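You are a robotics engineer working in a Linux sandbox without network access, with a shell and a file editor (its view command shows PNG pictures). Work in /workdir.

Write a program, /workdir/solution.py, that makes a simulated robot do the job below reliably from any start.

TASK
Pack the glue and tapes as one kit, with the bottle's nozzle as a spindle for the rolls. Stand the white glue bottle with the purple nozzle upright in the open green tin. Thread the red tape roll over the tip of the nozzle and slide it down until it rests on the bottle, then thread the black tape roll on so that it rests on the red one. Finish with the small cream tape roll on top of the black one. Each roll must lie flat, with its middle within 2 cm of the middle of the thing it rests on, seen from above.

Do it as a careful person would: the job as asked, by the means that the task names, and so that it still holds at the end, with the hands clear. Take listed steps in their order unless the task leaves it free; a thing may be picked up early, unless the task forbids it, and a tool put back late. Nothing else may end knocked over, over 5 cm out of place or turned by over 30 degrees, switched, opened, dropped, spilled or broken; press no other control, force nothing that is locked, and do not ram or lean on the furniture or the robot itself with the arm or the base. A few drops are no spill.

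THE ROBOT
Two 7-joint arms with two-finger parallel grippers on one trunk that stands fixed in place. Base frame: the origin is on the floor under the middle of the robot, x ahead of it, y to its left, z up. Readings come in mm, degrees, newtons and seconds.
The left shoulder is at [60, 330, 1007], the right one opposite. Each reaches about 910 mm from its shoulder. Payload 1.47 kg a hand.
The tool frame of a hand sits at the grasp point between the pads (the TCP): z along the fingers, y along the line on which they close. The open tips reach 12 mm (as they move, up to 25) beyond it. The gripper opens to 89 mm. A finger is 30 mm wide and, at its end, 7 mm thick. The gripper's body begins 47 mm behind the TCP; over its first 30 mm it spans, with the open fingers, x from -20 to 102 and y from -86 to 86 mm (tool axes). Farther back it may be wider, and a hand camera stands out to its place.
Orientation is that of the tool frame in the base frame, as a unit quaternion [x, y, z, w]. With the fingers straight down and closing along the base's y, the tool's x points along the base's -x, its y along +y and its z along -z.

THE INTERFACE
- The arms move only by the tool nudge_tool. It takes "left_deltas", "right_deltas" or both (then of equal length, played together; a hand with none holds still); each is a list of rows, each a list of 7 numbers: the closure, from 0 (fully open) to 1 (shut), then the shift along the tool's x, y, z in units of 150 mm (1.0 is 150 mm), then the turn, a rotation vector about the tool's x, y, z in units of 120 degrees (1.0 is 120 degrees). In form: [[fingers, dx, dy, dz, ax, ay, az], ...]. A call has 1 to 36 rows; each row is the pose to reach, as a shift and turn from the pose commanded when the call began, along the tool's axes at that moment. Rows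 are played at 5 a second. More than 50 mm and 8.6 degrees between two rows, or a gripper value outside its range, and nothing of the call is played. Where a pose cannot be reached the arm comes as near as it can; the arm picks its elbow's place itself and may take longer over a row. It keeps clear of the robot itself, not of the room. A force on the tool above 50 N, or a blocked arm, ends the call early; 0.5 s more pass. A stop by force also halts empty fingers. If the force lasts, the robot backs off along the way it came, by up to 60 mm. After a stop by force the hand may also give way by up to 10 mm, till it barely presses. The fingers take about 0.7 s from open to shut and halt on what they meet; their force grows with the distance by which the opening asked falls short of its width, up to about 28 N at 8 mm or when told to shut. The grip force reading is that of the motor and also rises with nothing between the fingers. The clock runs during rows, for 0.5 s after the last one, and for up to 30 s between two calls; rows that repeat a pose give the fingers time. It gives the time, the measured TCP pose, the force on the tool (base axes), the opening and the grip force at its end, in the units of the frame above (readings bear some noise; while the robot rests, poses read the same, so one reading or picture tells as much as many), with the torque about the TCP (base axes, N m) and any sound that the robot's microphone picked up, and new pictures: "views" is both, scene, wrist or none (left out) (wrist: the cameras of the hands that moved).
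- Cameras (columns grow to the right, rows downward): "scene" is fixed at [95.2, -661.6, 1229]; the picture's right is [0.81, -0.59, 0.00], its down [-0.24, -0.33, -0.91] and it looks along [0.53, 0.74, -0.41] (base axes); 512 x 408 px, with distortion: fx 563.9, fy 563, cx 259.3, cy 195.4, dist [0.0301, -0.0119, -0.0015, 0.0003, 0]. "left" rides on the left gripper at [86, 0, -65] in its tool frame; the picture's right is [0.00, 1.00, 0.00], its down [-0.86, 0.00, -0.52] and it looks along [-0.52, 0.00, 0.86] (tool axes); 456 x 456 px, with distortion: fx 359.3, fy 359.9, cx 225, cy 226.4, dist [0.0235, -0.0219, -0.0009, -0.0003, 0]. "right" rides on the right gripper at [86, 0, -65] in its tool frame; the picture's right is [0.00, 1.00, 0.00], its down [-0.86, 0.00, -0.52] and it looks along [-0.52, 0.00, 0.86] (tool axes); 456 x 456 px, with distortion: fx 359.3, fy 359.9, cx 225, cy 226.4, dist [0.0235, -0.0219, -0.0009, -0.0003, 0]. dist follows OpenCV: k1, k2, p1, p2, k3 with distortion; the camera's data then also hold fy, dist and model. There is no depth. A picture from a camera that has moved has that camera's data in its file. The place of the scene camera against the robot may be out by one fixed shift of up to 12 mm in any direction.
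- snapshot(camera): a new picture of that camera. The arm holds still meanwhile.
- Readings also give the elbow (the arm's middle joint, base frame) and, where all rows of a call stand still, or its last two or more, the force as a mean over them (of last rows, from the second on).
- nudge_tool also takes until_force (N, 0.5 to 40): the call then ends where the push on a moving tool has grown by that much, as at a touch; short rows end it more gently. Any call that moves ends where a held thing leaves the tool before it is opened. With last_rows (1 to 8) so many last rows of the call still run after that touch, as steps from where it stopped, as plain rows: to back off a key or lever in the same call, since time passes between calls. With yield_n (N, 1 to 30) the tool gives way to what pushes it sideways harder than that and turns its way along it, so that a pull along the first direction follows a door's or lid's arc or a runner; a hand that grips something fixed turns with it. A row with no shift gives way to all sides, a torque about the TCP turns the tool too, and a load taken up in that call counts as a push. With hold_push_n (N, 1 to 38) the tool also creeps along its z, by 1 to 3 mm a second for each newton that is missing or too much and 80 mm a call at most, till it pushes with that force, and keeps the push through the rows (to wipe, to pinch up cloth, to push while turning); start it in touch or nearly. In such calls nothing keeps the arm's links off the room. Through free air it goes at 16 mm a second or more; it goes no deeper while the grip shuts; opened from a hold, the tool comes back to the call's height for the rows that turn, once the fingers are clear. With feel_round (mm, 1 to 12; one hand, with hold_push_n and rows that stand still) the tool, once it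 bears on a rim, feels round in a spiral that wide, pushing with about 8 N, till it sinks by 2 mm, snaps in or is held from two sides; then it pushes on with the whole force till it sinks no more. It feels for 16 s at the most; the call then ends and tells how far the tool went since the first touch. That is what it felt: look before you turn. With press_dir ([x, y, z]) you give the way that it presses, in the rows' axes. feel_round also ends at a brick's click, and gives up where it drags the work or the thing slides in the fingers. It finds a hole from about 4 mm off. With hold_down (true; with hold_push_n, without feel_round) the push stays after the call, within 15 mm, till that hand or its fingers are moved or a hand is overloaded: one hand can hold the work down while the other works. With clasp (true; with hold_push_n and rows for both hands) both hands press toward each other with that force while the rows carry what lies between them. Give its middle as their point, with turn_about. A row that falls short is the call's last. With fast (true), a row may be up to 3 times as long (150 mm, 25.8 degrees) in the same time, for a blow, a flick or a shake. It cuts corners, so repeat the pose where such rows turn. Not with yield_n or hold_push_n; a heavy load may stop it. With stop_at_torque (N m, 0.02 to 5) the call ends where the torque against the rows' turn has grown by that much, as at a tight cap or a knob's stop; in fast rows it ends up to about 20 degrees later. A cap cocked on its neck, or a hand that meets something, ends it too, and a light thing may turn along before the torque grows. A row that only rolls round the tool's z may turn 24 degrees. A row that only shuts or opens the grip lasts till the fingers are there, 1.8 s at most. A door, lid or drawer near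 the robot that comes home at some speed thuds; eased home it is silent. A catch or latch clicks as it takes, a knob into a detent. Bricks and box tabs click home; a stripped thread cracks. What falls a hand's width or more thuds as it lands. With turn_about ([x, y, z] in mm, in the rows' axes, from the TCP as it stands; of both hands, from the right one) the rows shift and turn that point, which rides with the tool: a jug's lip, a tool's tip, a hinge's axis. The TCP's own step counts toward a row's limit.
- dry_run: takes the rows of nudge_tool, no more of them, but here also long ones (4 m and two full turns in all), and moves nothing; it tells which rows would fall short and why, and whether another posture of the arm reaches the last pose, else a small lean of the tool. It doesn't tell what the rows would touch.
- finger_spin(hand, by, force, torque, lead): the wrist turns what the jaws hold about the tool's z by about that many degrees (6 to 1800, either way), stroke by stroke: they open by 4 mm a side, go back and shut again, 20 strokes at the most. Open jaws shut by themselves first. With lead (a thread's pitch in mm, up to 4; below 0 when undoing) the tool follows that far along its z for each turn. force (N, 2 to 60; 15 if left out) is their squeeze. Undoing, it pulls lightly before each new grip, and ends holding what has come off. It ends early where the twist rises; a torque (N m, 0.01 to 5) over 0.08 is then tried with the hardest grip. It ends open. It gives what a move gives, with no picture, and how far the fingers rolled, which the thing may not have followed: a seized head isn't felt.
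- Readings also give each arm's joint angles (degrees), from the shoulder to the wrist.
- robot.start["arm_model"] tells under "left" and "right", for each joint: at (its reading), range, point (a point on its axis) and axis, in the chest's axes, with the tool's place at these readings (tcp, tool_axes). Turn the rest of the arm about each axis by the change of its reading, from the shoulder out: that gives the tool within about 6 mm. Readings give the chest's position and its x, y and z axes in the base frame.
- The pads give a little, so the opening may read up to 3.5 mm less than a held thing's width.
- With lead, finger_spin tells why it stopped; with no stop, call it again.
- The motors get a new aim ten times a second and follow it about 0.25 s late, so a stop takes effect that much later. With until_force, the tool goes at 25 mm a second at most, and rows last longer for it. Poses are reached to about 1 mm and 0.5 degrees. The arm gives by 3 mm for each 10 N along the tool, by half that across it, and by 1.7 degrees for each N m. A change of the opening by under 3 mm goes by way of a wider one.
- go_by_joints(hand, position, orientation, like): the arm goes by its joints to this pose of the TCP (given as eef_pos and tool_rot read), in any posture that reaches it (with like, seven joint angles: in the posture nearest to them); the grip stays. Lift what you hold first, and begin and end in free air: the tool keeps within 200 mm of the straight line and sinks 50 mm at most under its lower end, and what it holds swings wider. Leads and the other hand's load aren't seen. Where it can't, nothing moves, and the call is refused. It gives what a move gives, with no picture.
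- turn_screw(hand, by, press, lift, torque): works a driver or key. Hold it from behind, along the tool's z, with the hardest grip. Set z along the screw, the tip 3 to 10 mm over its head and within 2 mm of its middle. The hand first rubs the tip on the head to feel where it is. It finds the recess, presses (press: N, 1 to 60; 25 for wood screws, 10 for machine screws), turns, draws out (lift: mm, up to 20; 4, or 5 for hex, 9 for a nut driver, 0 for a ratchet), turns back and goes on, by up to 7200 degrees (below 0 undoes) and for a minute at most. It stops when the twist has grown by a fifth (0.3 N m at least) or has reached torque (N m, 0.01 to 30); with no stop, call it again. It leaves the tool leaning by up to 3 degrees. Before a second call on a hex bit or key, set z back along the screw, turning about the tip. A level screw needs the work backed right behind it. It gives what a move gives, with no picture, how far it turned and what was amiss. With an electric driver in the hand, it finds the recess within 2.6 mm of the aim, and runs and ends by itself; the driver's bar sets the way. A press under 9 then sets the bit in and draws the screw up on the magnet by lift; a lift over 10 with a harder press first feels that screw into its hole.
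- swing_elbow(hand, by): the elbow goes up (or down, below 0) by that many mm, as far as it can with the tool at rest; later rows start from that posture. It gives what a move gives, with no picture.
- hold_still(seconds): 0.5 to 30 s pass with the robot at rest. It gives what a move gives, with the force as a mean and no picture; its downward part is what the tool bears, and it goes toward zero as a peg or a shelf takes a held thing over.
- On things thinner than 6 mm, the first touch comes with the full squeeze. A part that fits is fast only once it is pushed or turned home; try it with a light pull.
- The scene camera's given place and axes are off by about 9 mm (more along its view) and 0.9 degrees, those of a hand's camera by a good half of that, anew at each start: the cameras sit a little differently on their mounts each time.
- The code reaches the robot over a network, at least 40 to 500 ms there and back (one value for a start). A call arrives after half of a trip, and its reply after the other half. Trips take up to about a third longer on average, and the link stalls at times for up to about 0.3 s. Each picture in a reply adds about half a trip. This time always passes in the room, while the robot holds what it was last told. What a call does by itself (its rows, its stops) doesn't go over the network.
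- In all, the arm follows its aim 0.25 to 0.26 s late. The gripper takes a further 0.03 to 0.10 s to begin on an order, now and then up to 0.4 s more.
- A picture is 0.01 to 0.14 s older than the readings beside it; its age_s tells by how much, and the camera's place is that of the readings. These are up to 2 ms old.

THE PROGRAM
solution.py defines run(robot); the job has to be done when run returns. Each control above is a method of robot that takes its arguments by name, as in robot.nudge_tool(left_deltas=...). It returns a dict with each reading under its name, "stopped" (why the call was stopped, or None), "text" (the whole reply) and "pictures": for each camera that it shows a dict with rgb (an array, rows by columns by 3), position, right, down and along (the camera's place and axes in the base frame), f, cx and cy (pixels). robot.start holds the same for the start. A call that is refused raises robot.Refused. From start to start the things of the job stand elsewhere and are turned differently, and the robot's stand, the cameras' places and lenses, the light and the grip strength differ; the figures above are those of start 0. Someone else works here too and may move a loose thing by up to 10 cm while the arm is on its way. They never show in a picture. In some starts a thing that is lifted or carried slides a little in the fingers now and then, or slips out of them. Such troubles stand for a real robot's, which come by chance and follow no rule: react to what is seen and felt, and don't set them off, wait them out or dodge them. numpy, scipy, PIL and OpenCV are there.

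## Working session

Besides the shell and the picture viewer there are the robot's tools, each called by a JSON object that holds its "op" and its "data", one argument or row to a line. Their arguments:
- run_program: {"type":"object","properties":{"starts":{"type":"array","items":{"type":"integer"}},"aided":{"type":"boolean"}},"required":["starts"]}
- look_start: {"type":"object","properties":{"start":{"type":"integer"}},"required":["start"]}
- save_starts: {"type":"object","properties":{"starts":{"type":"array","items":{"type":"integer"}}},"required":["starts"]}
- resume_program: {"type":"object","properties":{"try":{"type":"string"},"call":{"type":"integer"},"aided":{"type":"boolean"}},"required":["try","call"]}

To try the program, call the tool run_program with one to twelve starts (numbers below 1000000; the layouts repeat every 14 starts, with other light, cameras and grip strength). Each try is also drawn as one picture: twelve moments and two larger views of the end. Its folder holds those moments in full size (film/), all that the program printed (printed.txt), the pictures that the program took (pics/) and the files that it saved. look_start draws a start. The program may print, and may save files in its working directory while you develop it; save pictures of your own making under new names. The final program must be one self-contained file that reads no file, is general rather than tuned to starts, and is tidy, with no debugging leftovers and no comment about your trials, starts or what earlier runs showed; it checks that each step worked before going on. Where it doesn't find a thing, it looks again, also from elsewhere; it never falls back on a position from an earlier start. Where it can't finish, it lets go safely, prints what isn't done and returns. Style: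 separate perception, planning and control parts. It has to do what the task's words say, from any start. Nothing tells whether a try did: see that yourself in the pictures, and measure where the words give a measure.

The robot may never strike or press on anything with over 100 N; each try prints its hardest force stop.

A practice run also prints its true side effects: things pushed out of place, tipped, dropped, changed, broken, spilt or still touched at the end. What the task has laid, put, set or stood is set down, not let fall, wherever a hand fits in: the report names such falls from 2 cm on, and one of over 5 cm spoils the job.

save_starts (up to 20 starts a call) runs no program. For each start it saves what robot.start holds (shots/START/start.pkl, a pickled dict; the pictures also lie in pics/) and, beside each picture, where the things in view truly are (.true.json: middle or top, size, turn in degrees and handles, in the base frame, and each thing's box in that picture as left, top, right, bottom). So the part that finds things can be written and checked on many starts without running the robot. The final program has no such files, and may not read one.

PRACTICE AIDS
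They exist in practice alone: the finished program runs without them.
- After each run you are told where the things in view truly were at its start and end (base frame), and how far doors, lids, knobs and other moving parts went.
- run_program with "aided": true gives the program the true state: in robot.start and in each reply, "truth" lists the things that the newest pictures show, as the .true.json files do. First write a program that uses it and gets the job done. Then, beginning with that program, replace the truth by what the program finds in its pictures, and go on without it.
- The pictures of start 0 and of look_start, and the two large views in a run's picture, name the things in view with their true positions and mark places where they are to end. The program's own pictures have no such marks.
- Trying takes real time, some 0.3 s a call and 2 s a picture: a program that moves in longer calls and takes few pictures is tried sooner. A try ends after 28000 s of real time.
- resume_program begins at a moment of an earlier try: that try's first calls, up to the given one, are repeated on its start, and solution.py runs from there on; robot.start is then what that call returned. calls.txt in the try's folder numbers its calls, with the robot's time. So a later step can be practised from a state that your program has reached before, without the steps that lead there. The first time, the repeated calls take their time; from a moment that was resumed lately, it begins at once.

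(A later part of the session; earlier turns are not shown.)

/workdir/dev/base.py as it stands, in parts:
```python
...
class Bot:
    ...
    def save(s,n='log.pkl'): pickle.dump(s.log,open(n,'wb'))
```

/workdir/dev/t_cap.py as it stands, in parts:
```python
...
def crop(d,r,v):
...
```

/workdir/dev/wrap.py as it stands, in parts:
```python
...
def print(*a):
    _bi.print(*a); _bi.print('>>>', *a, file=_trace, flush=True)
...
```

{"op": "run_program", "data": {
  "starts": [42,43,44,45,46,47,48,49,50,51,52,53]
}}

```text
start 42: the program ran to its end; ended at 255 s after 93 calls; force stops 0; side effects: none; picture: runs/020_start42/film.png
truly, at the start (base frame, mm): glue bottle middle [535.0, -128.0, 820.0], turned -100.0 degrees; battery tin top [597.0, 68.0, 754.0], turned 46.0 degrees; insulating tape middle [617.0, 265.0, 759.0], turned 96.0 degrees; insulating tape middle [733.0, 253.0, 759.0], turned 41.0 degrees; paper tape roll middle [610.0, -310.0, 760.0], turned 150.0 degrees; battery tin middle [597.0, 68.0, 775.0], turned 46.0 degrees
truly, at the end (base frame, mm): glue bottle middle [597.0, 68.0, 824.0], turned -86.0 degrees; insulating tape middle [597.0, 68.0, 845.0], turned 77.0 degrees; insulating tape middle [598.0, 69.0, 864.0], turned 20.0 degrees; paper tape roll middle [597.0, 69.0, 884.0], turned -176.0 degrees; anticlockwise propeller middle [739.0, 685.0, 980.0], turned -90.0 degrees; front left motor middle [739.0, 685.0, 948.0], turned to 0.0 degrees (shut 0.0, open 360.0)
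truly, parts that move: transmitter power switch slides from 0 (shut) to 8 (open) mm: 0 at the start, 0 to 0 on the way, 0 at the end; roll trim slider slides from -8 (shut) to 8 (open) mm: -0 at the start, -0 to -0 on the way, -0 at the end; front right motor turns from 0 (shut) to 360 (open) degrees: -0 at the start, -0 to -0 on the way, -0 at the end; pitch stick turns from 0 (shut) to 24 (open) degrees: 0 at the start, 0 to 0 on the way, 0 at the end; yaw trim slider slides from -8 (shut) to 8 (open) mm: -0 at the start, -0 to -0 on the way, -0 at the end; pitch trim slider slides from -8 (shut) to 8 (open) mm: -0 at the start, -0 to -0 on the way, -0 at the end; roll gimbal turns from 0 (shut) to 24 (open) degrees: -0 at the start, -0 to -0 on the way, -0 at the end; bind button slides from 0 (shut) to 2 (open) mm: -0 at the start, -0 to -0 on the way, -0 at the end

start 43: the program ran to its end; ended at 234 s after 92 calls; force stops 0; side effects: none; picture: runs/020_start43/film.png
truly, at the start (base frame, mm): glue bottle middle [490.0, -40.0, 820.0], turned 35.0 degrees; battery tin top [620.0, 20.0, 754.0], turned -90.0 degrees; insulating tape middle [711.0, 336.0, 759.0], turned 84.0 degrees; insulating tape middle [547.0, 154.0, 759.0], turned 94.0 degrees; paper tape roll middle [514.0, 39.0, 760.0], turned -171.0 degrees; battery tin middle [620.0, 20.0, 775.0], turned -90.0 degrees
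truly, at the end (base frame, mm): glue bottle middle [622.0, 21.0, 824.0], turned 33.0 degrees; insulating tape middle [621.0, 21.0, 845.0], turned 54.0 degrees; insulating tape middle [622.0, 21.0, 864.0], turned 96.0 degrees; paper tape roll middle [622.0, 19.0, 884.0], turned 173.0 degrees
truly, parts that move: transmitter power switch slides from 0 (shut) to 8 (open) mm: 0 at the start, 0 to 0 on the way, 0 at the end; bind button slides from 0 (shut) to 2 (open) mm: -0 at the start, -0 to -0 on the way, -0 at the end; front right motor turns from 0 (shut) to 360 (open) degrees: -0 at the start, -0 to -0 on the way, -0 at the end; pitch stick turns from 0 (shut) to 24 (open) degrees: 0 at the start, 0 to 0 on the way, 0 at the end; roll gimbal turns from 0 (shut) to 24 (open) degrees: -0 at the start, -0 to -0 on the way, -0 at the end; throttle stick turns from -24 (shut) to 24 (open) degrees: -24 at the start, -24 to -24 on the way, -24 at the end; right channel knob turns from 0 (shut) to 270 (open) degrees: 0 at the start, 0 to 0 on the way, 0 at the end

start 44: the program ran to its end; ended at 279 s after 94 calls; force stops 0; side effects: none; picture: runs/020_start44/film.png
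truly, at the start (base frame, mm): glue bottle middle [695.0, -245.0, 820.0], turned -152.0 degrees; battery tin top [582.0, 17.0, 754.0], turned -19.0 degrees; insulating tape middle [649.0, 161.0, 759.0], turned 13.0 degrees; insulating tape middle [542.0, 185.0, 759.0], turned 24.0 degrees; paper tape roll middle [534.0, -112.0, 760.0], turned -95.0 degrees; battery tin middle [582.0, 17.0, 775.0], turned -19.0 degrees
truly, at the end (base frame, mm): glue bottle middle [582.0, 17.0, 824.0], turned -127.0 degrees; battery tin top [582.0, 17.0, 754.0], turned -19.0 degrees; insulating tape middle [582.0, 17.0, 845.0], turned -1.0 degrees; insulating tape middle [583.0, 17.0, 863.0], turned 11.0 degrees; paper tape roll middle [582.0, 18.0, 883.0], turned -85.0 degrees
truly, parts that move: transmitter power switch slides from 0 (shut) to 8 (open) mm: 0 at the start, 0 to 0 on the way, 0 at the end; roll trim slider slides from -8 (shut) to 8 (open) mm: -0 at the start, -0 to -0 on the way, -0 at the end

start 45: the program ran to its end; ended at 290 s after 91 calls; force stops 0; side effects: none; picture: runs/020_start45/film.png
truly, at the start (base frame, mm): glue bottle middle [688.0, -200.0, 820.0], turned -25.0 degrees; battery tin top [574.0, 137.0, 754.0], turned 73.0 degrees; insulating tape middle [725.0, 217.0, 759.0], turned -143.0 degrees; insulating tape middle [615.0, 481.0, 759.0], turned 59.0 degrees; paper tape roll middle [553.0, -222.0, 760.0], turned -76.0 degrees; battery tin middle [574.0, 137.0, 775.0], turned 73.0 degrees
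truly, at the end (base frame, mm): glue bottle middle [575.0, 137.0, 824.0], turned 6.0 degrees; battery tin top [574.0, 137.0, 754.0], turned 73.0 degrees; insulating tape middle [574.0, 136.0, 845.0], turned -154.0 degrees; insulating tape middle [575.0, 137.0, 864.0], turned 23.0 degrees; paper tape roll middle [575.0, 136.0, 884.0], turned -46.0 degrees; battery tin middle [574.0, 137.0, 775.0], turned 73.0 degrees
truly, parts that move: transmitter power switch slides from 0 (shut) to 8 (open) mm: 0 at the start, 0 to 0 on the way, 0 at the end; roll trim slider slides from -8 (shut) to 8 (open) mm: -0 at the start, -0 to -0 on the way, -0 at the end; pitch stick turns from 0 (shut) to 24 (open) degrees: 0 at the start, 0 to 0 on the way, 0 at the end; front right motor turns from 0 (shut) to 360 (open) degrees: -0 at the start, -0 to -0 on the way, -0 at the end; roll gimbal turns from 0 (shut) to 24 (open) degrees: -0 at the start, -0 to -0 on the way, -0 at the end; bind button slides from 0 (shut) to 2 (open) mm: -0 at the start, -0 to -0 on the way, -0 at the end; pitch trim slider slides from -8 (shut) to 8 (open) mm: -0 at the start, -0 to -0 on the way, -0 at the end; yaw trim slider slides from -8 (shut) to 8 (open) mm: -0 at the start, -0 to -0 on the way, -0 at the end

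start 46: the program ran to its end; ended at 248 s after 92 calls; force stops 0; side effects: none; picture: runs/020_start46/film.png
truly, at the start (base frame, mm): glue bottle middle [715.0, -363.0, 820.0], turned -178.0 degrees; battery tin top [666.0, 21.0, 754.0], turned -125.0 degrees; insulating tape middle [671.0, 258.0, 759.0], turned 140.0 degrees; insulating tape middle [862.0, 298.0, 759.0], turned -89.0 degrees; paper tape roll middle [698.0, -278.0, 760.0], turned 83.0 degrees; battery tin middle [666.0, 21.0, 775.0], turned -125.0 degrees
truly, at the end (base frame, mm): glue bottle middle [667.0, 19.0, 824.0], turned -145.0 degrees; insulating tape middle [667.0, 19.0, 844.0], turned 119.0 degrees; insulating tape middle [669.0, 18.0, 863.0], turned -114.0 degrees; paper tape roll middle [668.0, 17.0, 883.0], turned 108.0 degrees
truly, parts that move: transmitter power switch slides from 0 (shut) to 8 (open) mm: 0 at the start, 0 to 0 on the way, 0 at the end; front right motor turns from 0 (shut) to 360 (open) degrees: -0 at the start, -0 to -0 on the way, -0 at the end; pitch stick turns from 0 (shut) to 24 (open) degrees: 0 at the start, 0 to 0 on the way, 0 at the end; front left motor turns from 0 (shut) to 360 (open) degrees: 0 at the start, 0 to 0 on the way, 0 at the end; antenna turns from 0 (shut) to 90 (open) degrees: 0 at the start, 0 to 0 on the way, 0 at the end; sprung minus contact slides from 0 (shut) to 5 (open) mm: -0 at the start, -0 to -0 on the way, -0 at the end; bind button slides from 0 (shut) to 2 (open) mm: -0 at the start, -0 to -0 on the way, -0 at the end; roll trim slider slides from -8 (shut) to 8 (open) mm: -0 at the start, -0 to -0 on the way, -0 at the end

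start 47: the program ran to its end; ended at 264 s after 93 calls; force stops 0; side effects: none; picture: runs/020_start47/film.png
truly, at the start (base frame, mm): glue bottle middle [640.0, -120.0, 820.0], turned 93.0 degrees; battery tin top [645.0, 33.0, 754.0], turned 15.0 degrees; insulating tape middle [788.0, 250.0, 759.0], turned 110.0 degrees; insulating tape middle [613.0, 321.0, 759.0], turned -153.0 degrees; paper tape roll middle [725.0, -306.0, 760.0], turned -112.0 degrees; battery tin middle [645.0, 33.0, 775.0], turned 15.0 degrees
truly, at the end (base frame, mm): glue bottle middle [644.0, 33.0, 824.0], turned 104.0 degrees; insulating tape middle [645.0, 33.0, 845.0], turned 87.0 degrees; insulating tape middle [644.0, 32.0, 864.0], turned -179.0 degrees; paper tape roll middle [643.0, 32.0, 884.0], turned -81.0 degrees
truly, parts that move: transmitter power switch slides from 0 (shut) to 8 (open) mm: 0 at the start, 0 to 0 on the way, 0 at the end; roll trim slider slides from -8 (shut) to 8 (open) mm: -0 at the start, -0 to -0 on the way, -0 at the end; pitch stick turns from 0 (shut) to 24 (open) degrees: 0 at the start, 0 to 0 on the way, 0 at the end; yaw trim slider slides from -8 (shut) to 8 (open) mm: -0 at the start, -0 to -0 on the way, -0 at the end; pitch trim slider slides from -8 (shut) to 8 (open) mm: -0 at the start, -0 to -0 on the way, -0 at the end; sprung minus contact slides from 0 (shut) to 5 (open) mm: -0 at the start, -0 to -0 on the way, -0 at the end; test button slides from 0 (shut) to 3 (open) mm: -0 at the start, -0 to -0 on the way, -0 at the end; bind button slides from 0 (shut) to 2 (open) mm: -0 at the start, -0 to -0 on the way, -0 at the end

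start 48: the program ran to its end; ended at 294 s after 104 calls; force stops 0; side effects: none; picture: runs/020_start48/film.png
truly, at the start (base frame, mm): glue bottle middle [803.0, -406.0, 820.0], turned 103.0 degrees; battery tin top [720.0, 20.0, 754.0], turned -90.0 degrees; insulating tape middle [596.0, 106.0, 759.0], turned -110.0 degrees; insulating tape middle [858.0, 306.0, 759.0], turned 62.0 degrees; paper tape roll middle [570.0, -190.0, 760.0], turned 6.0 degrees
truly, at the end (base frame, mm): glue bottle middle [720.0, 19.0, 824.0], turned 137.0 degrees; insulating tape middle [720.0, 19.0, 845.0], turned -112.0 degrees; insulating tape middle [720.0, 19.0, 864.0], turned 42.0 degrees; paper tape roll middle [720.0, 19.0, 884.0], turned 19.0 degrees
truly, parts that move: transmitter power switch slides from 0 (shut) to 8 (open) mm: 0 at the start, 0 to 0 on the way, 0 at the end; roll trim slider slides from -8 (shut) to 8 (open) mm: -0 at the start, -0 to -0 on the way, -0 at the end; pitch stick turns from 0 (shut) to 24 (open) degrees: 0 at the start, 0 to 0 on the way, 0 at the end; roll gimbal turns from 0 (shut) to 24 (open) degrees: -0 at the start, -0 to -0 on the way, -0 at the end; pitch trim slider slides from -8 (shut) to 8 (open) mm: -0 at the start, -0 to -0 on the way, -0 at the end; right channel knob turns from 0 (shut) to 270 (open) degrees: 0 at the start, 0 to 0 on the way, 0 at the end; sprung minus contact slides from 0 (shut) to 5 (open) mm: -0 at the start, -0 to -0 on the way, -0 at the end; kitchen scale tare button slides from 0 (shut) to 2 (open) mm: -0 at the start, -0 to -0 on the way, -0 at the end

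start 49: the program ran to its end; ended at 265 s after 92 calls; force stops 0; side effects: none; picture: runs/020_start49/film.png
truly, at the start (base frame, mm): glue bottle middle [706.0, -168.0, 820.0], turned 56.0 degrees; battery tin top [685.0, 24.0, 754.0], turned 130.0 degrees; insulating tape middle [605.0, 352.0, 759.0], turned -69.0 degrees; insulating tape middle [719.0, 455.0, 759.0], turned 11.0 degrees; paper tape roll middle [673.0, -317.0, 760.0], turned 163.0 degrees
truly, at the end (base frame, mm): glue bottle middle [687.0, 25.0, 824.0], turned 72.0 degrees; battery tin top [685.0, 24.0, 754.0], turned 130.0 degrees; insulating tape middle [687.0, 25.0, 845.0], turned -99.0 degrees; insulating tape middle [687.0, 25.0, 864.0], turned -26.0 degrees; paper tape roll middle [688.0, 25.0, 884.0], turned -168.0 degrees
truly, parts that move: transmitter power switch slides from 0 (shut) to 8 (open) mm: 0 at the start, 0 to 0 on the way, 0 at the end; roll trim slider slides from -8 (shut) to 8 (open) mm: -0 at the start, -0 to -0 on the way, -0 at the end; pitch stick turns from 0 (shut) to 24 (open) degrees: 0 at the start, 0 to 0 on the way, 0 at the end; roll gimbal turns from 0 (shut) to 24 (open) degrees: -0 at the start, -0 to -0 on the way, -0 at the end

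start 50: the program ran to its end; ended at 262 s after 92 calls; force stops 0; side effects: none; picture: runs/020_start50/film.png
truly, at the start (base frame, mm): glue bottle middle [608.0, -388.0, 820.0], turned 176.0 degrees; battery tin top [532.0, -96.0, 754.0], turned -178.0 degrees; insulating tape middle [495.0, 66.0, 759.0], turned 18.0 degrees; insulating tape middle [642.0, 119.0, 759.0], turned -129.0 degrees; paper tape roll middle [582.0, -308.0, 760.0], turned -130.0 degrees; battery tin middle [532.0, -96.0, 775.0], turned -178.0 degrees; data cable middle [776.0, -112.0, 753.0]; bench brush middle [800.0, -410.0, 764.0], turned -80.0 degrees
truly, at the end (base frame, mm): glue bottle middle [532.0, -95.0, 824.0], turned -152.0 degrees; battery tin top [532.0, -96.0, 754.0], turned -178.0 degrees; insulating tape middle [532.0, -96.0, 845.0], turned 7.0 degrees; insulating tape middle [533.0, -96.0, 864.0], turned -149.0 degrees; paper tape roll middle [533.0, -96.0, 884.0], turned -114.0 degrees; battery tin middle [532.0, -96.0, 775.0], turned -178.0 degrees
truly, parts that move: transmitter power switch slides from 0 (shut) to 8 (open) mm: 0 at the start, 0 to 0 on the way, 0 at the end; roll trim slider slides from -8 (shut) to 8 (open) mm: -0 at the start, -0 to -0 on the way, -0 at the end; pitch stick turns from 0 (shut) to 24 (open) degrees: 0 at the start, 0 to 0 on the way, 0 at the end; pitch trim slider slides from -8 (shut) to 8 (open) mm: -0 at the start, -0 to -0 on the way, -0 at the end; throttle trim slider slides from -8 (shut) to 8 (open) mm: -0 at the start, -0 to -0 on the way, -0 at the end; roll gimbal turns from 0 (shut) to 24 (open) degrees: -0 at the start, -0 to -0 on the way, -0 at the end; right channel knob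 turns from 0 (shut) to 270 (open) degrees: 0 at the start, 0 to 0 on the way, 0 at the end; bind button slides from 0 (shut) to 2 (open) mm: -0 at the start, -0 to -0 on the way, -0 at the end

start 51: the program ran to its end; ended at 295 s after 108 calls; force stops 0; side effects: none; picture: runs/020_start51/film.png
truly, at the start (base frame, mm): glue bottle middle [626.0, -53.0, 820.0], turned 173.0 degrees; battery tin top [713.0, 91.0, 754.0], turned 90.0 degrees; insulating tape middle [648.0, 357.0, 759.0], turned 65.0 degrees; insulating tape middle [615.0, 246.0, 759.0], turned -137.0 degrees; paper tape roll middle [653.0, -151.0, 760.0], turned -136.0 degrees; battery tin middle [713.0, 91.0, 775.0], turned 90.0 degrees
truly, at the end (base frame, mm): glue bottle middle [714.0, 91.0, 824.0], turned -176.0 degrees; battery tin top [713.0, 91.0, 754.0], turned 90.0 degrees; insulating tape middle [714.0, 91.0, 845.0], turned 42.0 degrees; insulating tape middle [715.0, 90.0, 864.0], turned -163.0 degrees; paper tape roll middle [715.0, 90.0, 883.0], turned -119.0 degrees
truly, parts that move: transmitter power switch slides from 0 (shut) to 8 (open) mm: 0 at the start, 0 to 0 on the way, 0 at the end
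While threading the black roll onto the red one: it slipped out of the fingers.

start 52: the program ran to its end; ended at 287 s after 97 calls; force stops 0; side effects: none; picture: runs/020_start52/film.png
truly, at the start (base frame, mm): glue bottle middle [827.0, -253.0, 820.0], turned -6.0 degrees; battery tin top [674.0, 28.0, 754.0], turned 116.0 degrees; insulating tape middle [720.0, 222.0, 759.0], turned 12.0 degrees; insulating tape middle [723.0, 428.0, 759.0], turned -92.0 degrees; paper tape roll middle [759.0, -270.0, 760.0], turned -166.0 degrees; battery tin middle [674.0, 28.0, 775.0], turned 116.0 degrees
truly, at the end (base frame, mm): glue bottle middle [674.0, 30.0, 824.0], turned 19.0 degrees; insulating tape middle [674.0, 30.0, 844.0], turned -4.0 degrees; insulating tape middle [674.0, 31.0, 863.0], turned -127.0 degrees; paper tape roll middle [672.0, 29.0, 883.0], turned -141.0 degrees
truly, parts that move: transmitter power switch slides from 0 (shut) to 8 (open) mm: 0 at the start, 0 to 0 on the way, 0 at the end; roll trim slider slides from -8 (shut) to 8 (open) mm: -0 at the start, -0 to -0 on the way, -0 at the end; bind button slides from 0 (shut) to 2 (open) mm: -0 at the start, -0 to -0 on the way, -0 at the end; yaw trim slider slides from -8 (shut) to 8 (open) mm: -0 at the start, -0 to -0 on the way, -0 at the end; front right motor turns from 0 (shut) to 360 (open) degrees: -0 at the start, -0 to -0 on the way, -0 at the end; antenna turns from 0 (shut) to 90 (open) degrees: 0 at the start, 0 to 0 on the way, 0 at the end; left channel knob turns from 0 (shut) to 270 (open) degrees: 0 at the start, 0 to 0 on the way, 0 at the end; sprung minus contact slides from 0 (shut) to 5 (open) mm: -0 at the start, -0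 to -0 on the way, -0 at the end

start 53: the program ran to its end; ended at 257 s after 92 calls; force stops 0; side effects: none; picture: runs/020_start53/film.png
truly, at the start (base frame, mm): glue bottle middle [668.0, -79.0, 820.0], turned -65.0 degrees; battery tin top [525.0, 64.0, 754.0], turned 20.0 degrees; insulating tape middle [580.0, 314.0, 759.0], turned 139.0 degrees; insulating tape middle [640.0, 454.0, 759.0], turned -107.0 degrees; paper tape roll middle [594.0, -70.0, 760.0], turned 28.0 degrees; battery tin middle [525.0, 64.0, 775.0], turned 20.0 degrees
truly, at the end (base frame, mm): glue bottle middle [526.0, 65.0, 824.0], turned -47.0 degrees; battery tin top [525.0, 64.0, 754.0], turned 20.0 degrees; insulating tape middle [526.0, 65.0, 844.0], turned 110.0 degrees; insulating tape middle [527.0, 65.0, 863.0], turned -149.0 degrees; paper tape roll middle [526.0, 65.0, 883.0], turned 41.0 degrees
truly, parts that move: transmitter power switch slides from 0 (shut) to 8 (open) mm: 0 at the start, 0 to 0 on the way, 0 at the end; roll trim slider slides from -8 (shut) to 8 (open) mm: -0 at the start, -0 to -0 on the way, -0 at the end; pitch stick turns from 0 (shut) to 24 (open) degrees: 0 at the start, 0 to 0 on the way, 0 at the end; roll gimbal turns from 0 (shut) to 24 (open) degrees: -0 at the start, -0 to -0 on the way, -0 at the end; yaw trim slider slides from -8 (shut) to 8 (open) mm: -0 at the start, -0 to -0 on the way, -0 at the end; right channel knob turns from 0 (shut) to 270 (open) degrees: 0 at the start, 0 to 0 on the way, 0 at the end; bind button slides from 0 (shut) to 2 (open) mm: -0 at the start, -0 to -0 on the way, -0 at the end; sprung minus contact slides from 0 (shut) to 5 (open) mm: -0 at the start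, -0 to -0 on the way, -0 at the end
```

```bash
cd /workdir && ls runs/020_start42 runs/020_start42/film; ls runs/020_start42/pics | tail -4; python - <<'EOF'
import glob
from PIL import Image, ImageDraw
runs=[f'runs/020_start{n}' for n in range(42,54)]
W=Image.new('RGB',(6*260,2*260))
for i,r in enumerate(runs):
    p=sorted(glob.glob(r+'/pics/*.png'))[-1]
    im=Image.open(p).convert('RGB').crop((98,98,358,358))
    ImageDraw.Draw(im).text((4,4),r[-7:],fill=(255,255,0))
    W.paste(im,((i%6)*260,(i//6)*260))
W.save('viz/ends.png')
EOF
```

```text
runs/020_start42:
calls.txt
film
film.png
pics
printed.txt
solution.py

runs/020_start42/film:
00_0s.png
01_19s.png
02_33s.png
03_55s.png
04_76s.png
05_104s.png
06_116s.png
07_140s.png
08_163s.png
09_192s.png
10_218s.png
11_255s.png
115_right.json
115_right.png
118_right.json
118_right.png
```

View /workdir/viz/ends.png

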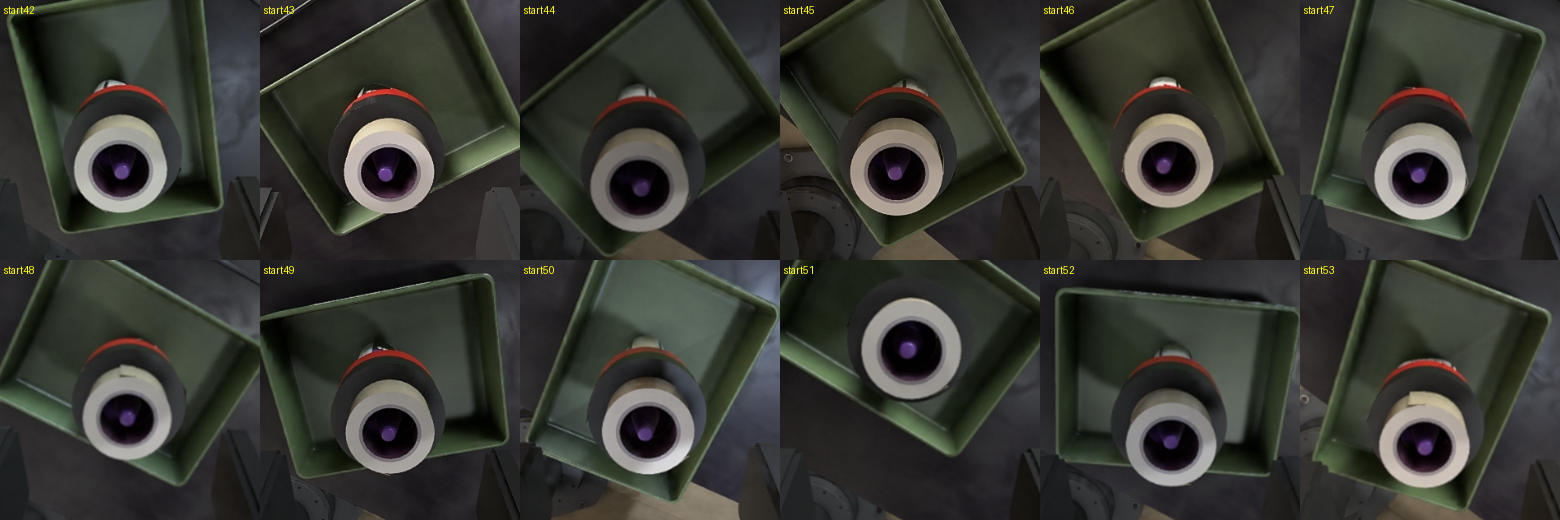

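View /workdir/runs/020_start51/film.png

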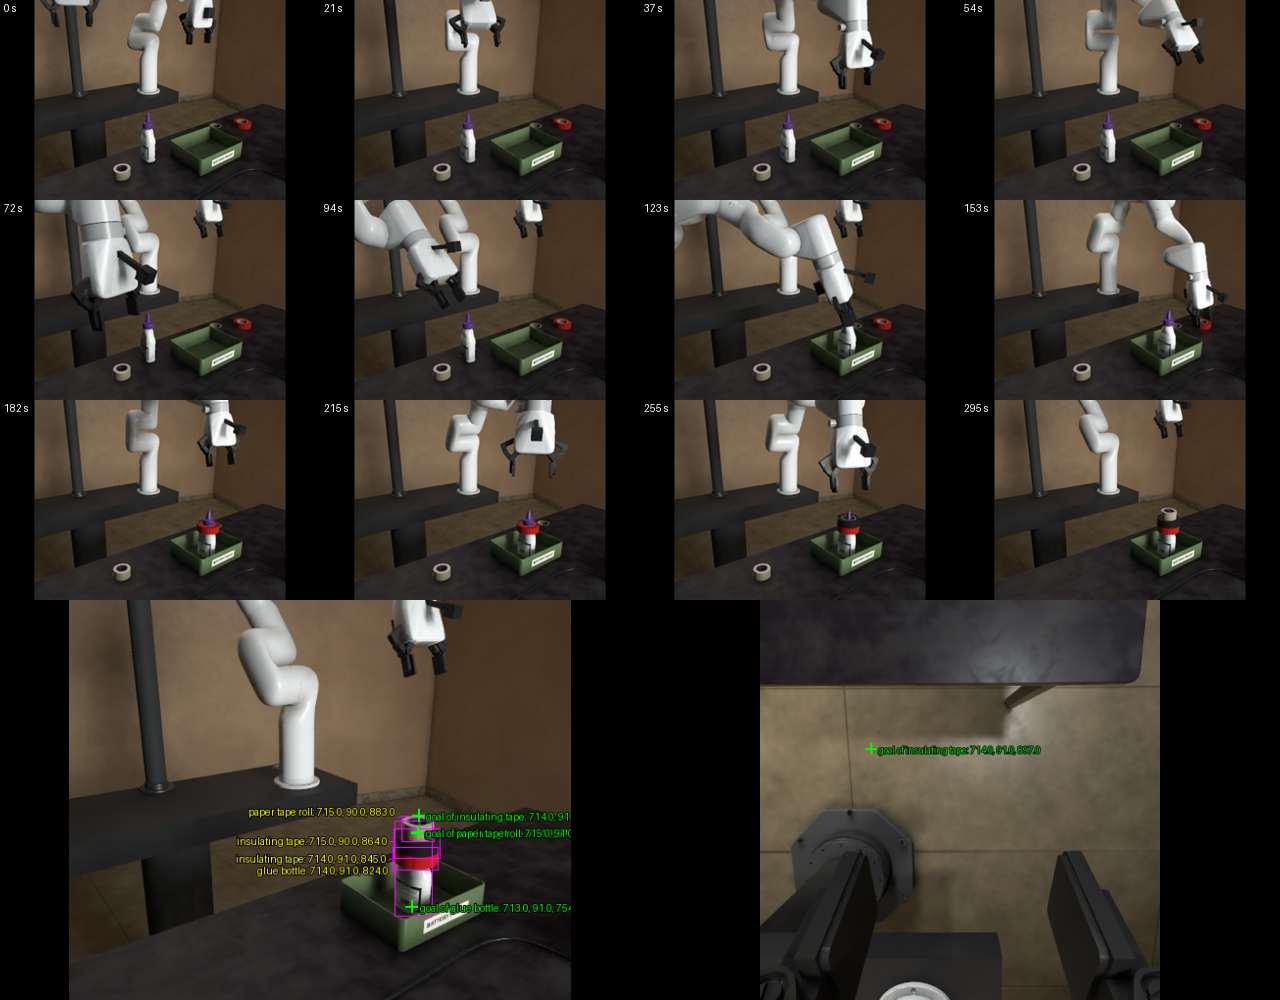

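```bash
cd /workdir && grep -n "^# ===\|^# ---\|^class \|^def " solution.py | sed -n 1,200p | awk '{printf "%s | ", $0} END {print ""}' | cut -c1-5000; echo; python - <<'EOF'
import ast,re
src=open('solution.py').read()
t=ast.parse(src)
names=[n.name for n in ast.walk(t) if isinstance(n,(ast.FunctionDef,ast.ClassDef))]
names+=[x.id for n in t.body if isinstance(n,ast.Assign) for tt in n.targets for x in ast.walk(tt) if isinstance(x,ast.Name)]
names+=[a.asname or a.name for n in t.body if isinstance(n,(ast.Import,ast.ImportFrom)) for a in n.names]
print('unused:',[n for n in names if len(re.findall(r'\b'+n+r'\b',src))<2 and not n.startswith('__')])
for f in ast.walk(t):
    if isinstance(f,ast.FunctionDef):
        st={x.id for x in ast.walk(f) if isinstance(x,ast.Name) and isinstance(x.ctx,ast.Store)}|{a.arg for a in f.args.args}
        ld={x.id for x in ast.walk(f) if isinstance(x,ast.Name) and isinstance(x.ctx,ast.Load)}
        if st-ld-{'_','self'}: print(f.name, st-ld-{'_','self'})
EOF
grep -n "#" solution.py | grep -v "# ===\|# ---"; sed -n '/^class Job/,$p' solution.py
```

```text
24:class RollType: | 46:def unit(v): | 50:def flat(heading): | 55:def plane_axes(angle): | 60:def heading_of(v): | 64:def wrap(angle): | 68:def lean_between(axis, other): | 72:def lean_of(axis): | 76:def frame_round(axis): | 82:def gap(a, b): | 87:def rectangle_distance(x, y, half, corner): | 94:# ====================================================================================== | 96:# ====================================================================================== | 102:class Sighting: | 110:class Tin: | 121:class View: | 190:def mounted(origin, axes, mount): | 195:def despeckled(mask): | 199:def blobs(mask, least): | 206:def outline(mask): | 211:def steepest_fall(profiles,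 offsets): | 223:def tamed(errors, scale): | 228:def swung(axis, swing): | 233:def fit_round(misfit, guess, give, scales): | 245:# --- tape rolls ----------------------------------------------------------------------- | 250:def spokes(axis, count=SPOKES): | 255:def paleness(view, name): | 260:def ring_edges(view, name, point, axis, span): | 273:def fit_roll(view, name, point, axis=UP, give=0.5): | 297:def roll_colour(view, sighting, kind): | 321:def find_roll(view, name, floor, give=0.5): | 342:def refind_roll(view, name, point, axis): | 354:def ellipses(view, image): | 376:def roll_poses(view, name): | 393:# --- glue bottle ---------------------------------------------------------------------- | 395:def purpleness(view): | 402:def cap_distance(origin, rays, point, axis): | 414:def cap_edges(view, level, point, axis, span): | 434:def cap_misfit(view, rays, axis): | 443:def fit_cap(view, level, point, axis, give, spans=(6.0, 3.5)): | 456:def purple_patches(view, purple): | 465:def find_cap(view, floor): | 481:def cap_poses(view): | 497:def refind_cap(view, point, axis): | 509:def nozzle_at(view, point): | 515:# --- bottle and rolls alike ----------------------------------------------------------- | 517:def find(view, name, floor, give=0.5): | 522:def refind(view, name, point, axis): | 529:def poses_of(view, name): | 534:def consensus(points): | 542:def agreed_pose(sightings): | 556:# --- tin ------------------------------------------------------------------------------ | 558:def green_mask(view): | 572:def hull_edge(view, patch): | 580:def tin_guesses(points): | 593:def fit_tin(view, rays, bench): | 612:def find_tin(view, bench): | 632:# --- the hand cameras' mounts --------------------------------------------------------- | 637:def feature_height(name): | 642:def calibrate(records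, bench): | 667:# ====================================================================================== | 669:# ====================================================================================== | 694:class Pose: | 730:def tool_axes(heading, tilt): | 737:def turn_about(axis, angle): | 743:def turn_onto(start, end): | 750:class Kinematics: | 819:# --- the hand's shape and what is in its way ------------------------------------------ | 821:def tip_reach(width): | 826:def box_points(xs, ys, zs, step): | 832:def hand_points(opening, width): | 851:class Surroundings: | 867:# --- grasps and viewpoints ------------------------------------------------------------ | 870:class Grasp: | 891:def grip_places(name, lean): | 899:def clear_grasps(arm, hand, name, sighting, surroundings): | 924:def plan_grasp(arms, name, sighting, goals, surroundings, failed): | 952:def plan_set_down(arm, hold, spots, surroundings): | 972:def viewpoint(arm, target, height, swing=0.0, tilt=30.0, aside=0.0, ahead=0.0): | 983:# ====================================================================================== | 985:# ====================================================================================== | 992:class Setback(Exception): | 996:class Failure(Exception): | 1000:class Arm: | 1085:# ====================================================================================== | 1087:# ====================================================================================== | 1098:class Scout: | 1312:class Hold: | 1353:class Job: | 1641:def run(robot): | 

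unused: []
19:BENCH_HEIGHT = 750.0                    # nominal; measured anew with the hand cameras
27:    hole: float                         # radius of the hole
28:    ring: float                         # outer radius of the pale ring on its face
29:    edges: tuple                        # the ring's clear edges: radius, sign of the step outward
41:CAP_PROFILE = ((97.5, 14.2), (CAP_TOP, CAP_RADIUS), (114.5, 7.6), (139.0, 3.5))     # height, radius
42:CAP_AREA = 800.0                        # of its outline, about the same from all sides
43:SEAT_HEIGHT = 82.0                      # where a big roll's hole meets the bottle's shoulder
95:# Perception
98:CAMERA_PLACE = np.array([86.0, 0.0, -65.0])        # in the tool frame, nominal
106:    support: float                      # the share of its outline that fits the model
111:    centre: np.ndarray                  # x, y
137:        self.doubt = 14.0 if mount is None else 6.0     # how far near heights may be out
598:    def misfit(x):                      # x[3] allows for a blurred or misjudged size
668:# Planning
672:ARM_SCALE = 300.0                       # the shift that counts as much as a turn of one radian
673:CAMERA_PITCH = 31.2                     # between the camera's axis and the fingers
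674:SURVEY_HEIGHT, TRAVEL_HEIGHT = 320.0, 250.0         # of a hand over the bench
675:CLEAR_HEIGHT = 190.0                                # where the fingers pass over the nozzle
676:CARRY_HEIGHT = 160.0                                # where a roll's underside does
678:# Places (x, y) for the left hand; the right one takes their mirror images.
682:                (700, 120, -15, 35), (470, 170, 0, 20))     # with the hand's heading and tilt
683:SHARED_REACH = (700.0, 0.0)             # both hands work well here
685:# Ways to look at a target, as viewpoint takes them: height, swing, tilt, aside, ahead.
696:    axes: np.ndarray                    # the tool's x, y and z as columns
875:    height: float                       # of the fingers' ends over the thing's underside
984:# Control
988:ROW_SHIFT, ROW_TURN = 150.0, 120.0      # the units of a row
1086:# The job
1106:        self.loose = {}                 # the last sighting of each thing that is not packed yet
1107:        self.spots = []                 # places on the bench from which things were taken
1109:        self.spindle = None             # x and y of the bottle, once it stands in the tin
1359:        self.hand = "left"              # the one that worked last
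1361:        self.failed = []                # grasps that came to nothing in the current step
1576:            if hold.name == "cream":    # the black roll hides the cap by now
1645:    except Exception as trouble:        # whatever it is, the hands have to let go safely
class Job:
    """Packs the things one after another, and mends what goes wrong on the way."""

    def __init__(self, robot):
        self.arms = {hand: Arm(robot, hand) for hand in HANDS}
        self.scout = Scout(self.arms)
        self.hand = "left"              # the one that worked last
        self.hold = None
        self.failed = []                # grasps that came to nothing in the current step

    def run(self):
        scout = self.scout
        scout.take_stock()
        for _ in range(MOST_ATTEMPTS):
            try:
                for name in scout.unpacked():
                    self.pack(name)
                return
            except Setback as setback:
                print(f"While {TITLES[name]}: {setback}.")
                self.start_over(name)
        raise Failure("too much went wrong")

    def pack(self, name):
        self.pick(name)
        if name == "bottle":
            self.stand()
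        else:
            self.thread()
        if not self.scout.in_place(name, self.hand):
            raise Setback("it is not seen in its place")
        self.scout.packed.append(name)
        self.failed = []

    # --- picking up ---

    def pick(self, name):
        scout = self.scout
        if name not in scout.loose:
            scout.seek(name, self.hand)
        if not scout.stands(name):
            self.set_upright(name)
        for _ in range(4):
            middle = scout.tin.centre if name == "bottle" else scout.spindle
            goals = [np.r_[middle, scout.seat(name)], np.r_[middle, self.carry_height(name)]]
            grasp = self.plan(name, goals)
            if self.approach(name, grasp):
                return self.grip(name, grasp)
        raise Setback("the fingers do not get round it")

    def carry_height(self, name):
        """The height at which a thing's underside passes over the tin or the nozzle."""
        return self.scout.bench + (TIN_HEIGHT + 20 if name == "bottle" else CARRY_HEIGHT)

    def plan(self, name, goals):
        scout = self.scout
        chains = {hand: arm.kinematics for hand, arm in self.arms.items()}
        grasp = plan_grasp(chains, name, scout.loose[name], goals, scout.surroundings(name),
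                           self.failed)
        if grasp is None:
            raise Setback("no hand can get at it")
        return grasp

    def hover(self, grasp, pose):
        """Bring the open hand high above a pose; gives its arm."""
        self.hand = grasp.hand
        arm = self.scout.take_turn(grasp.hand)
        arm.set_opening(grasp.opening)
        if not self.scout.travel(arm, pose):
            self.failed.append(grasp)
            raise Setback("the hand could not get above it")
        return arm

    def come_near(self, arm, pose):
        """Go down until the fingers are a little above a pose."""
        if gap(arm.pose.position, pose.position) > 15:
            arm.go(pose.at_height(self.scout.bench + CLEAR_HEIGHT))
        arm.go(pose.raised(60.0), look=True)

    def feel_down(self, arm, pose):
        """Go down to a pose, stopping at a touch; tells whether the fingers got deep enough."""
        if not arm.move(pose, speed=25.0, look=True, touch=3.0):
            arm.go(arm.pose.raised(2.0), look=True)
        return arm.pose.position[2] < pose.position[2] + 6

    def approach(self, name, grasp):
        """Bring the open fingers down round a standing thing, looking on the way.
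        Tells whether they are round it."""
        scout = self.scout
        planned = scout.loose[name]
        arm = self.hover(grasp, grasp.pose(name, planned))
        seen = scout.watch(arm, name)
        if seen is None:
            raise Setback("it is no longer where it was")
        if gap(seen.point, planned.point) > 10:
            return False
        self.come_near(arm, grasp.pose(name, seen))
        seen = scout.watch(arm, name)
        if seen is None or gap(seen.point, planned.point) > 10:
            return False
        deep = self.feel_down(arm, grasp.pose(name, seen))
        last = scout.note(scout.view(arm)).get(name)
        if last is None or gap(last.point, seen.point) > 4:
            return False
        if not deep:
            self.failed.append(grasp)
        return deep

    def grip(self, name, grasp):
        """Close the fingers on a thing, lift it and see how it sits."""
        scout, arm = self.scout, self.arms[grasp.hand]
        arm.set_opening(0.0)
        stood = scout.stands(name)
        if not (grasp.width - 4 if stood else 0.55 * grasp.width) < arm.width() < grasp.width + 4:
            self.failed.append(grasp)
            arm.set_opening(grasp.opening, steps=4)
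            raise Setback("the fingers did not close on it properly")
        seen = scout.loose.pop(name)
        if stood:
            scout.spots.append(np.r_[seen.point[:2], scout.bench])
        self.hold = Hold(name, arm, grasp, seen)
        self.hold.move(arm.pose.raised(TIN_HEIGHT + 20), 80.0, look=True)
        self.hold.update(scout.view(arm))

    def set_upright(self, name):
        """Take a thing that lies askew or on top of something, and stand it on the bench."""
        scout = self.scout
        goal = min(scout.free_spots(), key=lambda spot: gap(spot, SHARED_REACH))
        grasp = self.plan(name, [goal])
        pose = grasp.pose(name, scout.loose[name])
        arm = self.hover(grasp, pose)
        self.come_near(arm, pose)
        if not self.feel_down(arm, pose):
            self.failed.append(grasp)
            raise Setback("the fingers do not get round it")
        self.grip(name, grasp)
        self.put_aside()
        self.failed = []

    # --- putting in place ---

    def carry(self, foot, short):
        """Bring the held thing's underside so far short of a point; gives the view from there."""
        hold, arm = self.hold, self.hold.arm
        heading = arm.kinematics.bearing(foot)
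        pose = hold.pose(foot - short * flat(heading), heading)
        if arm.pose.position[2] < pose.position[2] - 8:
            hold.move(arm.pose.at_height(pose.position[2]), 120.0)
        if not hold.move(pose, 130.0, look=True):
            raise Setback("the hand could not get there")
        view = self.scout.view(arm)
        hold.update(view)
        return view

    def aim(self, place, short, locate):
        """Carry the held thing up to a place and find that with locate(view), from higher
        up if need be; follow it if it has moved. Gives the place."""
        for _ in range(6):
            for back, up in ((0, 0), (30, 90), (110, 110)):
                seen = locate(self.carry(place + UP * up, short + back))
                if seen is not None:
                    break
            else:
                raise Setback("the place for it is not to be seen")
            moved, place = gap(seen, place), np.r_[seen[:2], place[2]]
            if moved < 6:
                if up > 0:
                    self.carry(place, short)
                return place
        raise Setback("the place for it does not keep still")

    def lower(self, foot, heading, speed, look=False):
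        """Lower the held thing's underside to a point; tells whether it got there untouched."""
        return self.hold.move(self.hold.pose(foot, heading), speed, look, TOUCH_FORCE)

    def touch_down(self, foot, heading, look=False):
        """Lower the held thing slowly until it touches; tells whether it then rests at foot."""
        touched = not self.lower(foot - 12 * UP, heading, 10.0, look)
        return touched and abs(self.hold.foot()[2] - foot[2]) < 8

    def release(self):
        arm = self.hold.arm
        self.hold = None
        arm.set_opening(min(arm.width() + 22, OPEN_WIDTH), steps=4)
        arm.rise(arm.pose.position[2] + 70, speed=60.0)

    def stand(self):
        """Stand the held bottle in the middle of the tin."""
        scout, hold = self.scout, self.hold

        def locate(view):
            tin = scout.note_tin(view)
            return tin and tin.centre

        place = self.aim(np.r_[scout.tin.centre, self.carry_height("bottle")], 0.0, locate)
        foot, heading = np.r_[place[:2], scout.seat("bottle")], hold.arm.kinematics.bearing(place)
        if not (self.lower(foot + 12 * UP, heading, 25.0) and self.touch_down(foot, heading)):
            raise Setback("it did not come down on the floor of the tin")
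        scout.spindle = hold.foot()[:2]
        self.release()

    def slide_down(self, middle, heading):
        """Lower the held roll from over the nozzle's tip, centring it anew on the way;
        tells whether it then rests at its seat with the nozzle in its hole."""
        scout, hold, arm = self.scout, self.hold, self.hold.arm
        seat, floor = scout.seat(hold.name), scout.seat("bottle")
        ready = np.r_[middle, max(floor + CAP_TOP + 5, seat + 6)]
        if not self.lower(ready, heading, 25.0, look=True):
            return False
        hold.update(scout.view(arm))
        ready[:2] -= (arm.measured().position - arm.pose.position)[:2]
        in_hole = min(seat + ROLLS[hold.name].height, floor + BOTTLE_HEIGHT - 3)
        return (self.lower(ready, heading, 10.0)
                and self.touch_down(np.r_[ready[:2], seat], heading, look=True)
                and nozzle_at(scout.view(arm), np.r_[scout.spindle, in_hole]))

    def thread(self):
        """Bring the held roll over the nozzle and slide it down until it rests."""
        scout, hold, arm = self.scout, self.hold, self.hold.arm
        seat, floor = scout.seat(hold.name), scout.seat("bottle")

        def locate(view):
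            scout.note_tin(view)
            if hold.name == "cream":    # the black roll hides the cap by now
                ring = find_roll(view, "black", scout.seat("black"), give=5.0)
                return ring and view.at_height(ring.point, seat)
            cap = find_cap(view, floor)
            return cap and view.at_height(cap.point, floor + CAP_TOP)

        for offset in (np.zeros(3), np.zeros(3), *(2.5 * spokes(UP, 5))):
            place = self.aim(np.r_[scout.spindle, self.carry_height(hold.name)],
                             55 + 0.6 * max(0, hold.grasp.tilt - 25), locate)
            scout.spindle = place[:2]
            heading = arm.kinematics.bearing(place)
            hold.move(hold.pose(place, heading), 60.0)
            if self.slide_down(place[:2] + offset[:2], heading):
                return self.release()
            hold.move(arm.pose.at_height(hold.pose(place, heading).position[2]), 40.0)
        raise Setback("it does not go onto the nozzle")

    # --- giving way ---

    def put_aside(self):
        """Set the held thing down upright on a free spot of the bench."""
        scout, hold, arm = self.scout, self.hold, self.hold.arm
        places = plan_set_down(arm.kinematics, hold, scout.free_spots(),
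                               scout.surroundings(hold.name))
        for spot, heading in places[:4]:
            if not scout.travel(arm, hold.pose(spot, heading)):
                continue
            hold.move(hold.pose(spot + 60 * UP, heading), 100.0, look=True)
            hold.update(scout.view(arm))
            hold.move(hold.pose(spot + 50 * UP, heading), 40.0)
            if self.lower(spot + 12 * UP, heading, 25.0) and self.touch_down(spot, heading):
                scout.loose[hold.name] = Sighting(spot + UP * feature_height(hold.name), UP, 1.0)
                return self.release()
        raise Setback("there is no free spot for it")

    def let_go(self):
        """Leave the hands empty; whatever is still held is set down, not dropped."""
        for _ in range(3):
            if self.hold and self.hold.lost():
                self.hold.arm.set_opening(OPEN_WIDTH)
                self.hold = None
            if self.hold:
                with suppress(Setback):
                    self.put_aside()

    def start_over(self, name):
        """Empty the hands and look at the thing anew; if the trouble was at the kit,
        see how much of that still stands."""
        scout = self.scout
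        at_kit = self.hold is not None and not self.hold.lost()
        self.let_go()
        if self.hold:
            raise Failure("what the hand holds cannot be set down")
        while at_kit and scout.packed and not scout.in_place(scout.packed[-1], self.hand):
            scout.packed.pop()
        if name in scout.loose:
            scout.inspect(name, scout.loose[name].point)

    def finish(self):
        """Leave the hands empty and clear of the work."""
        self.let_go()
        for arm in self.arms.values():
            self.scout.park(arm)


def run(robot):
    job = Job(robot)
    try:
        job.run()
    except Exception as trouble:        # whatever it is, the hands have to let go safely
        print(f"Gave up: {trouble}.")
    job.finish()
    for name in job.scout.unpacked():
        print(f"Not done: {TITLES[name]}.")
```

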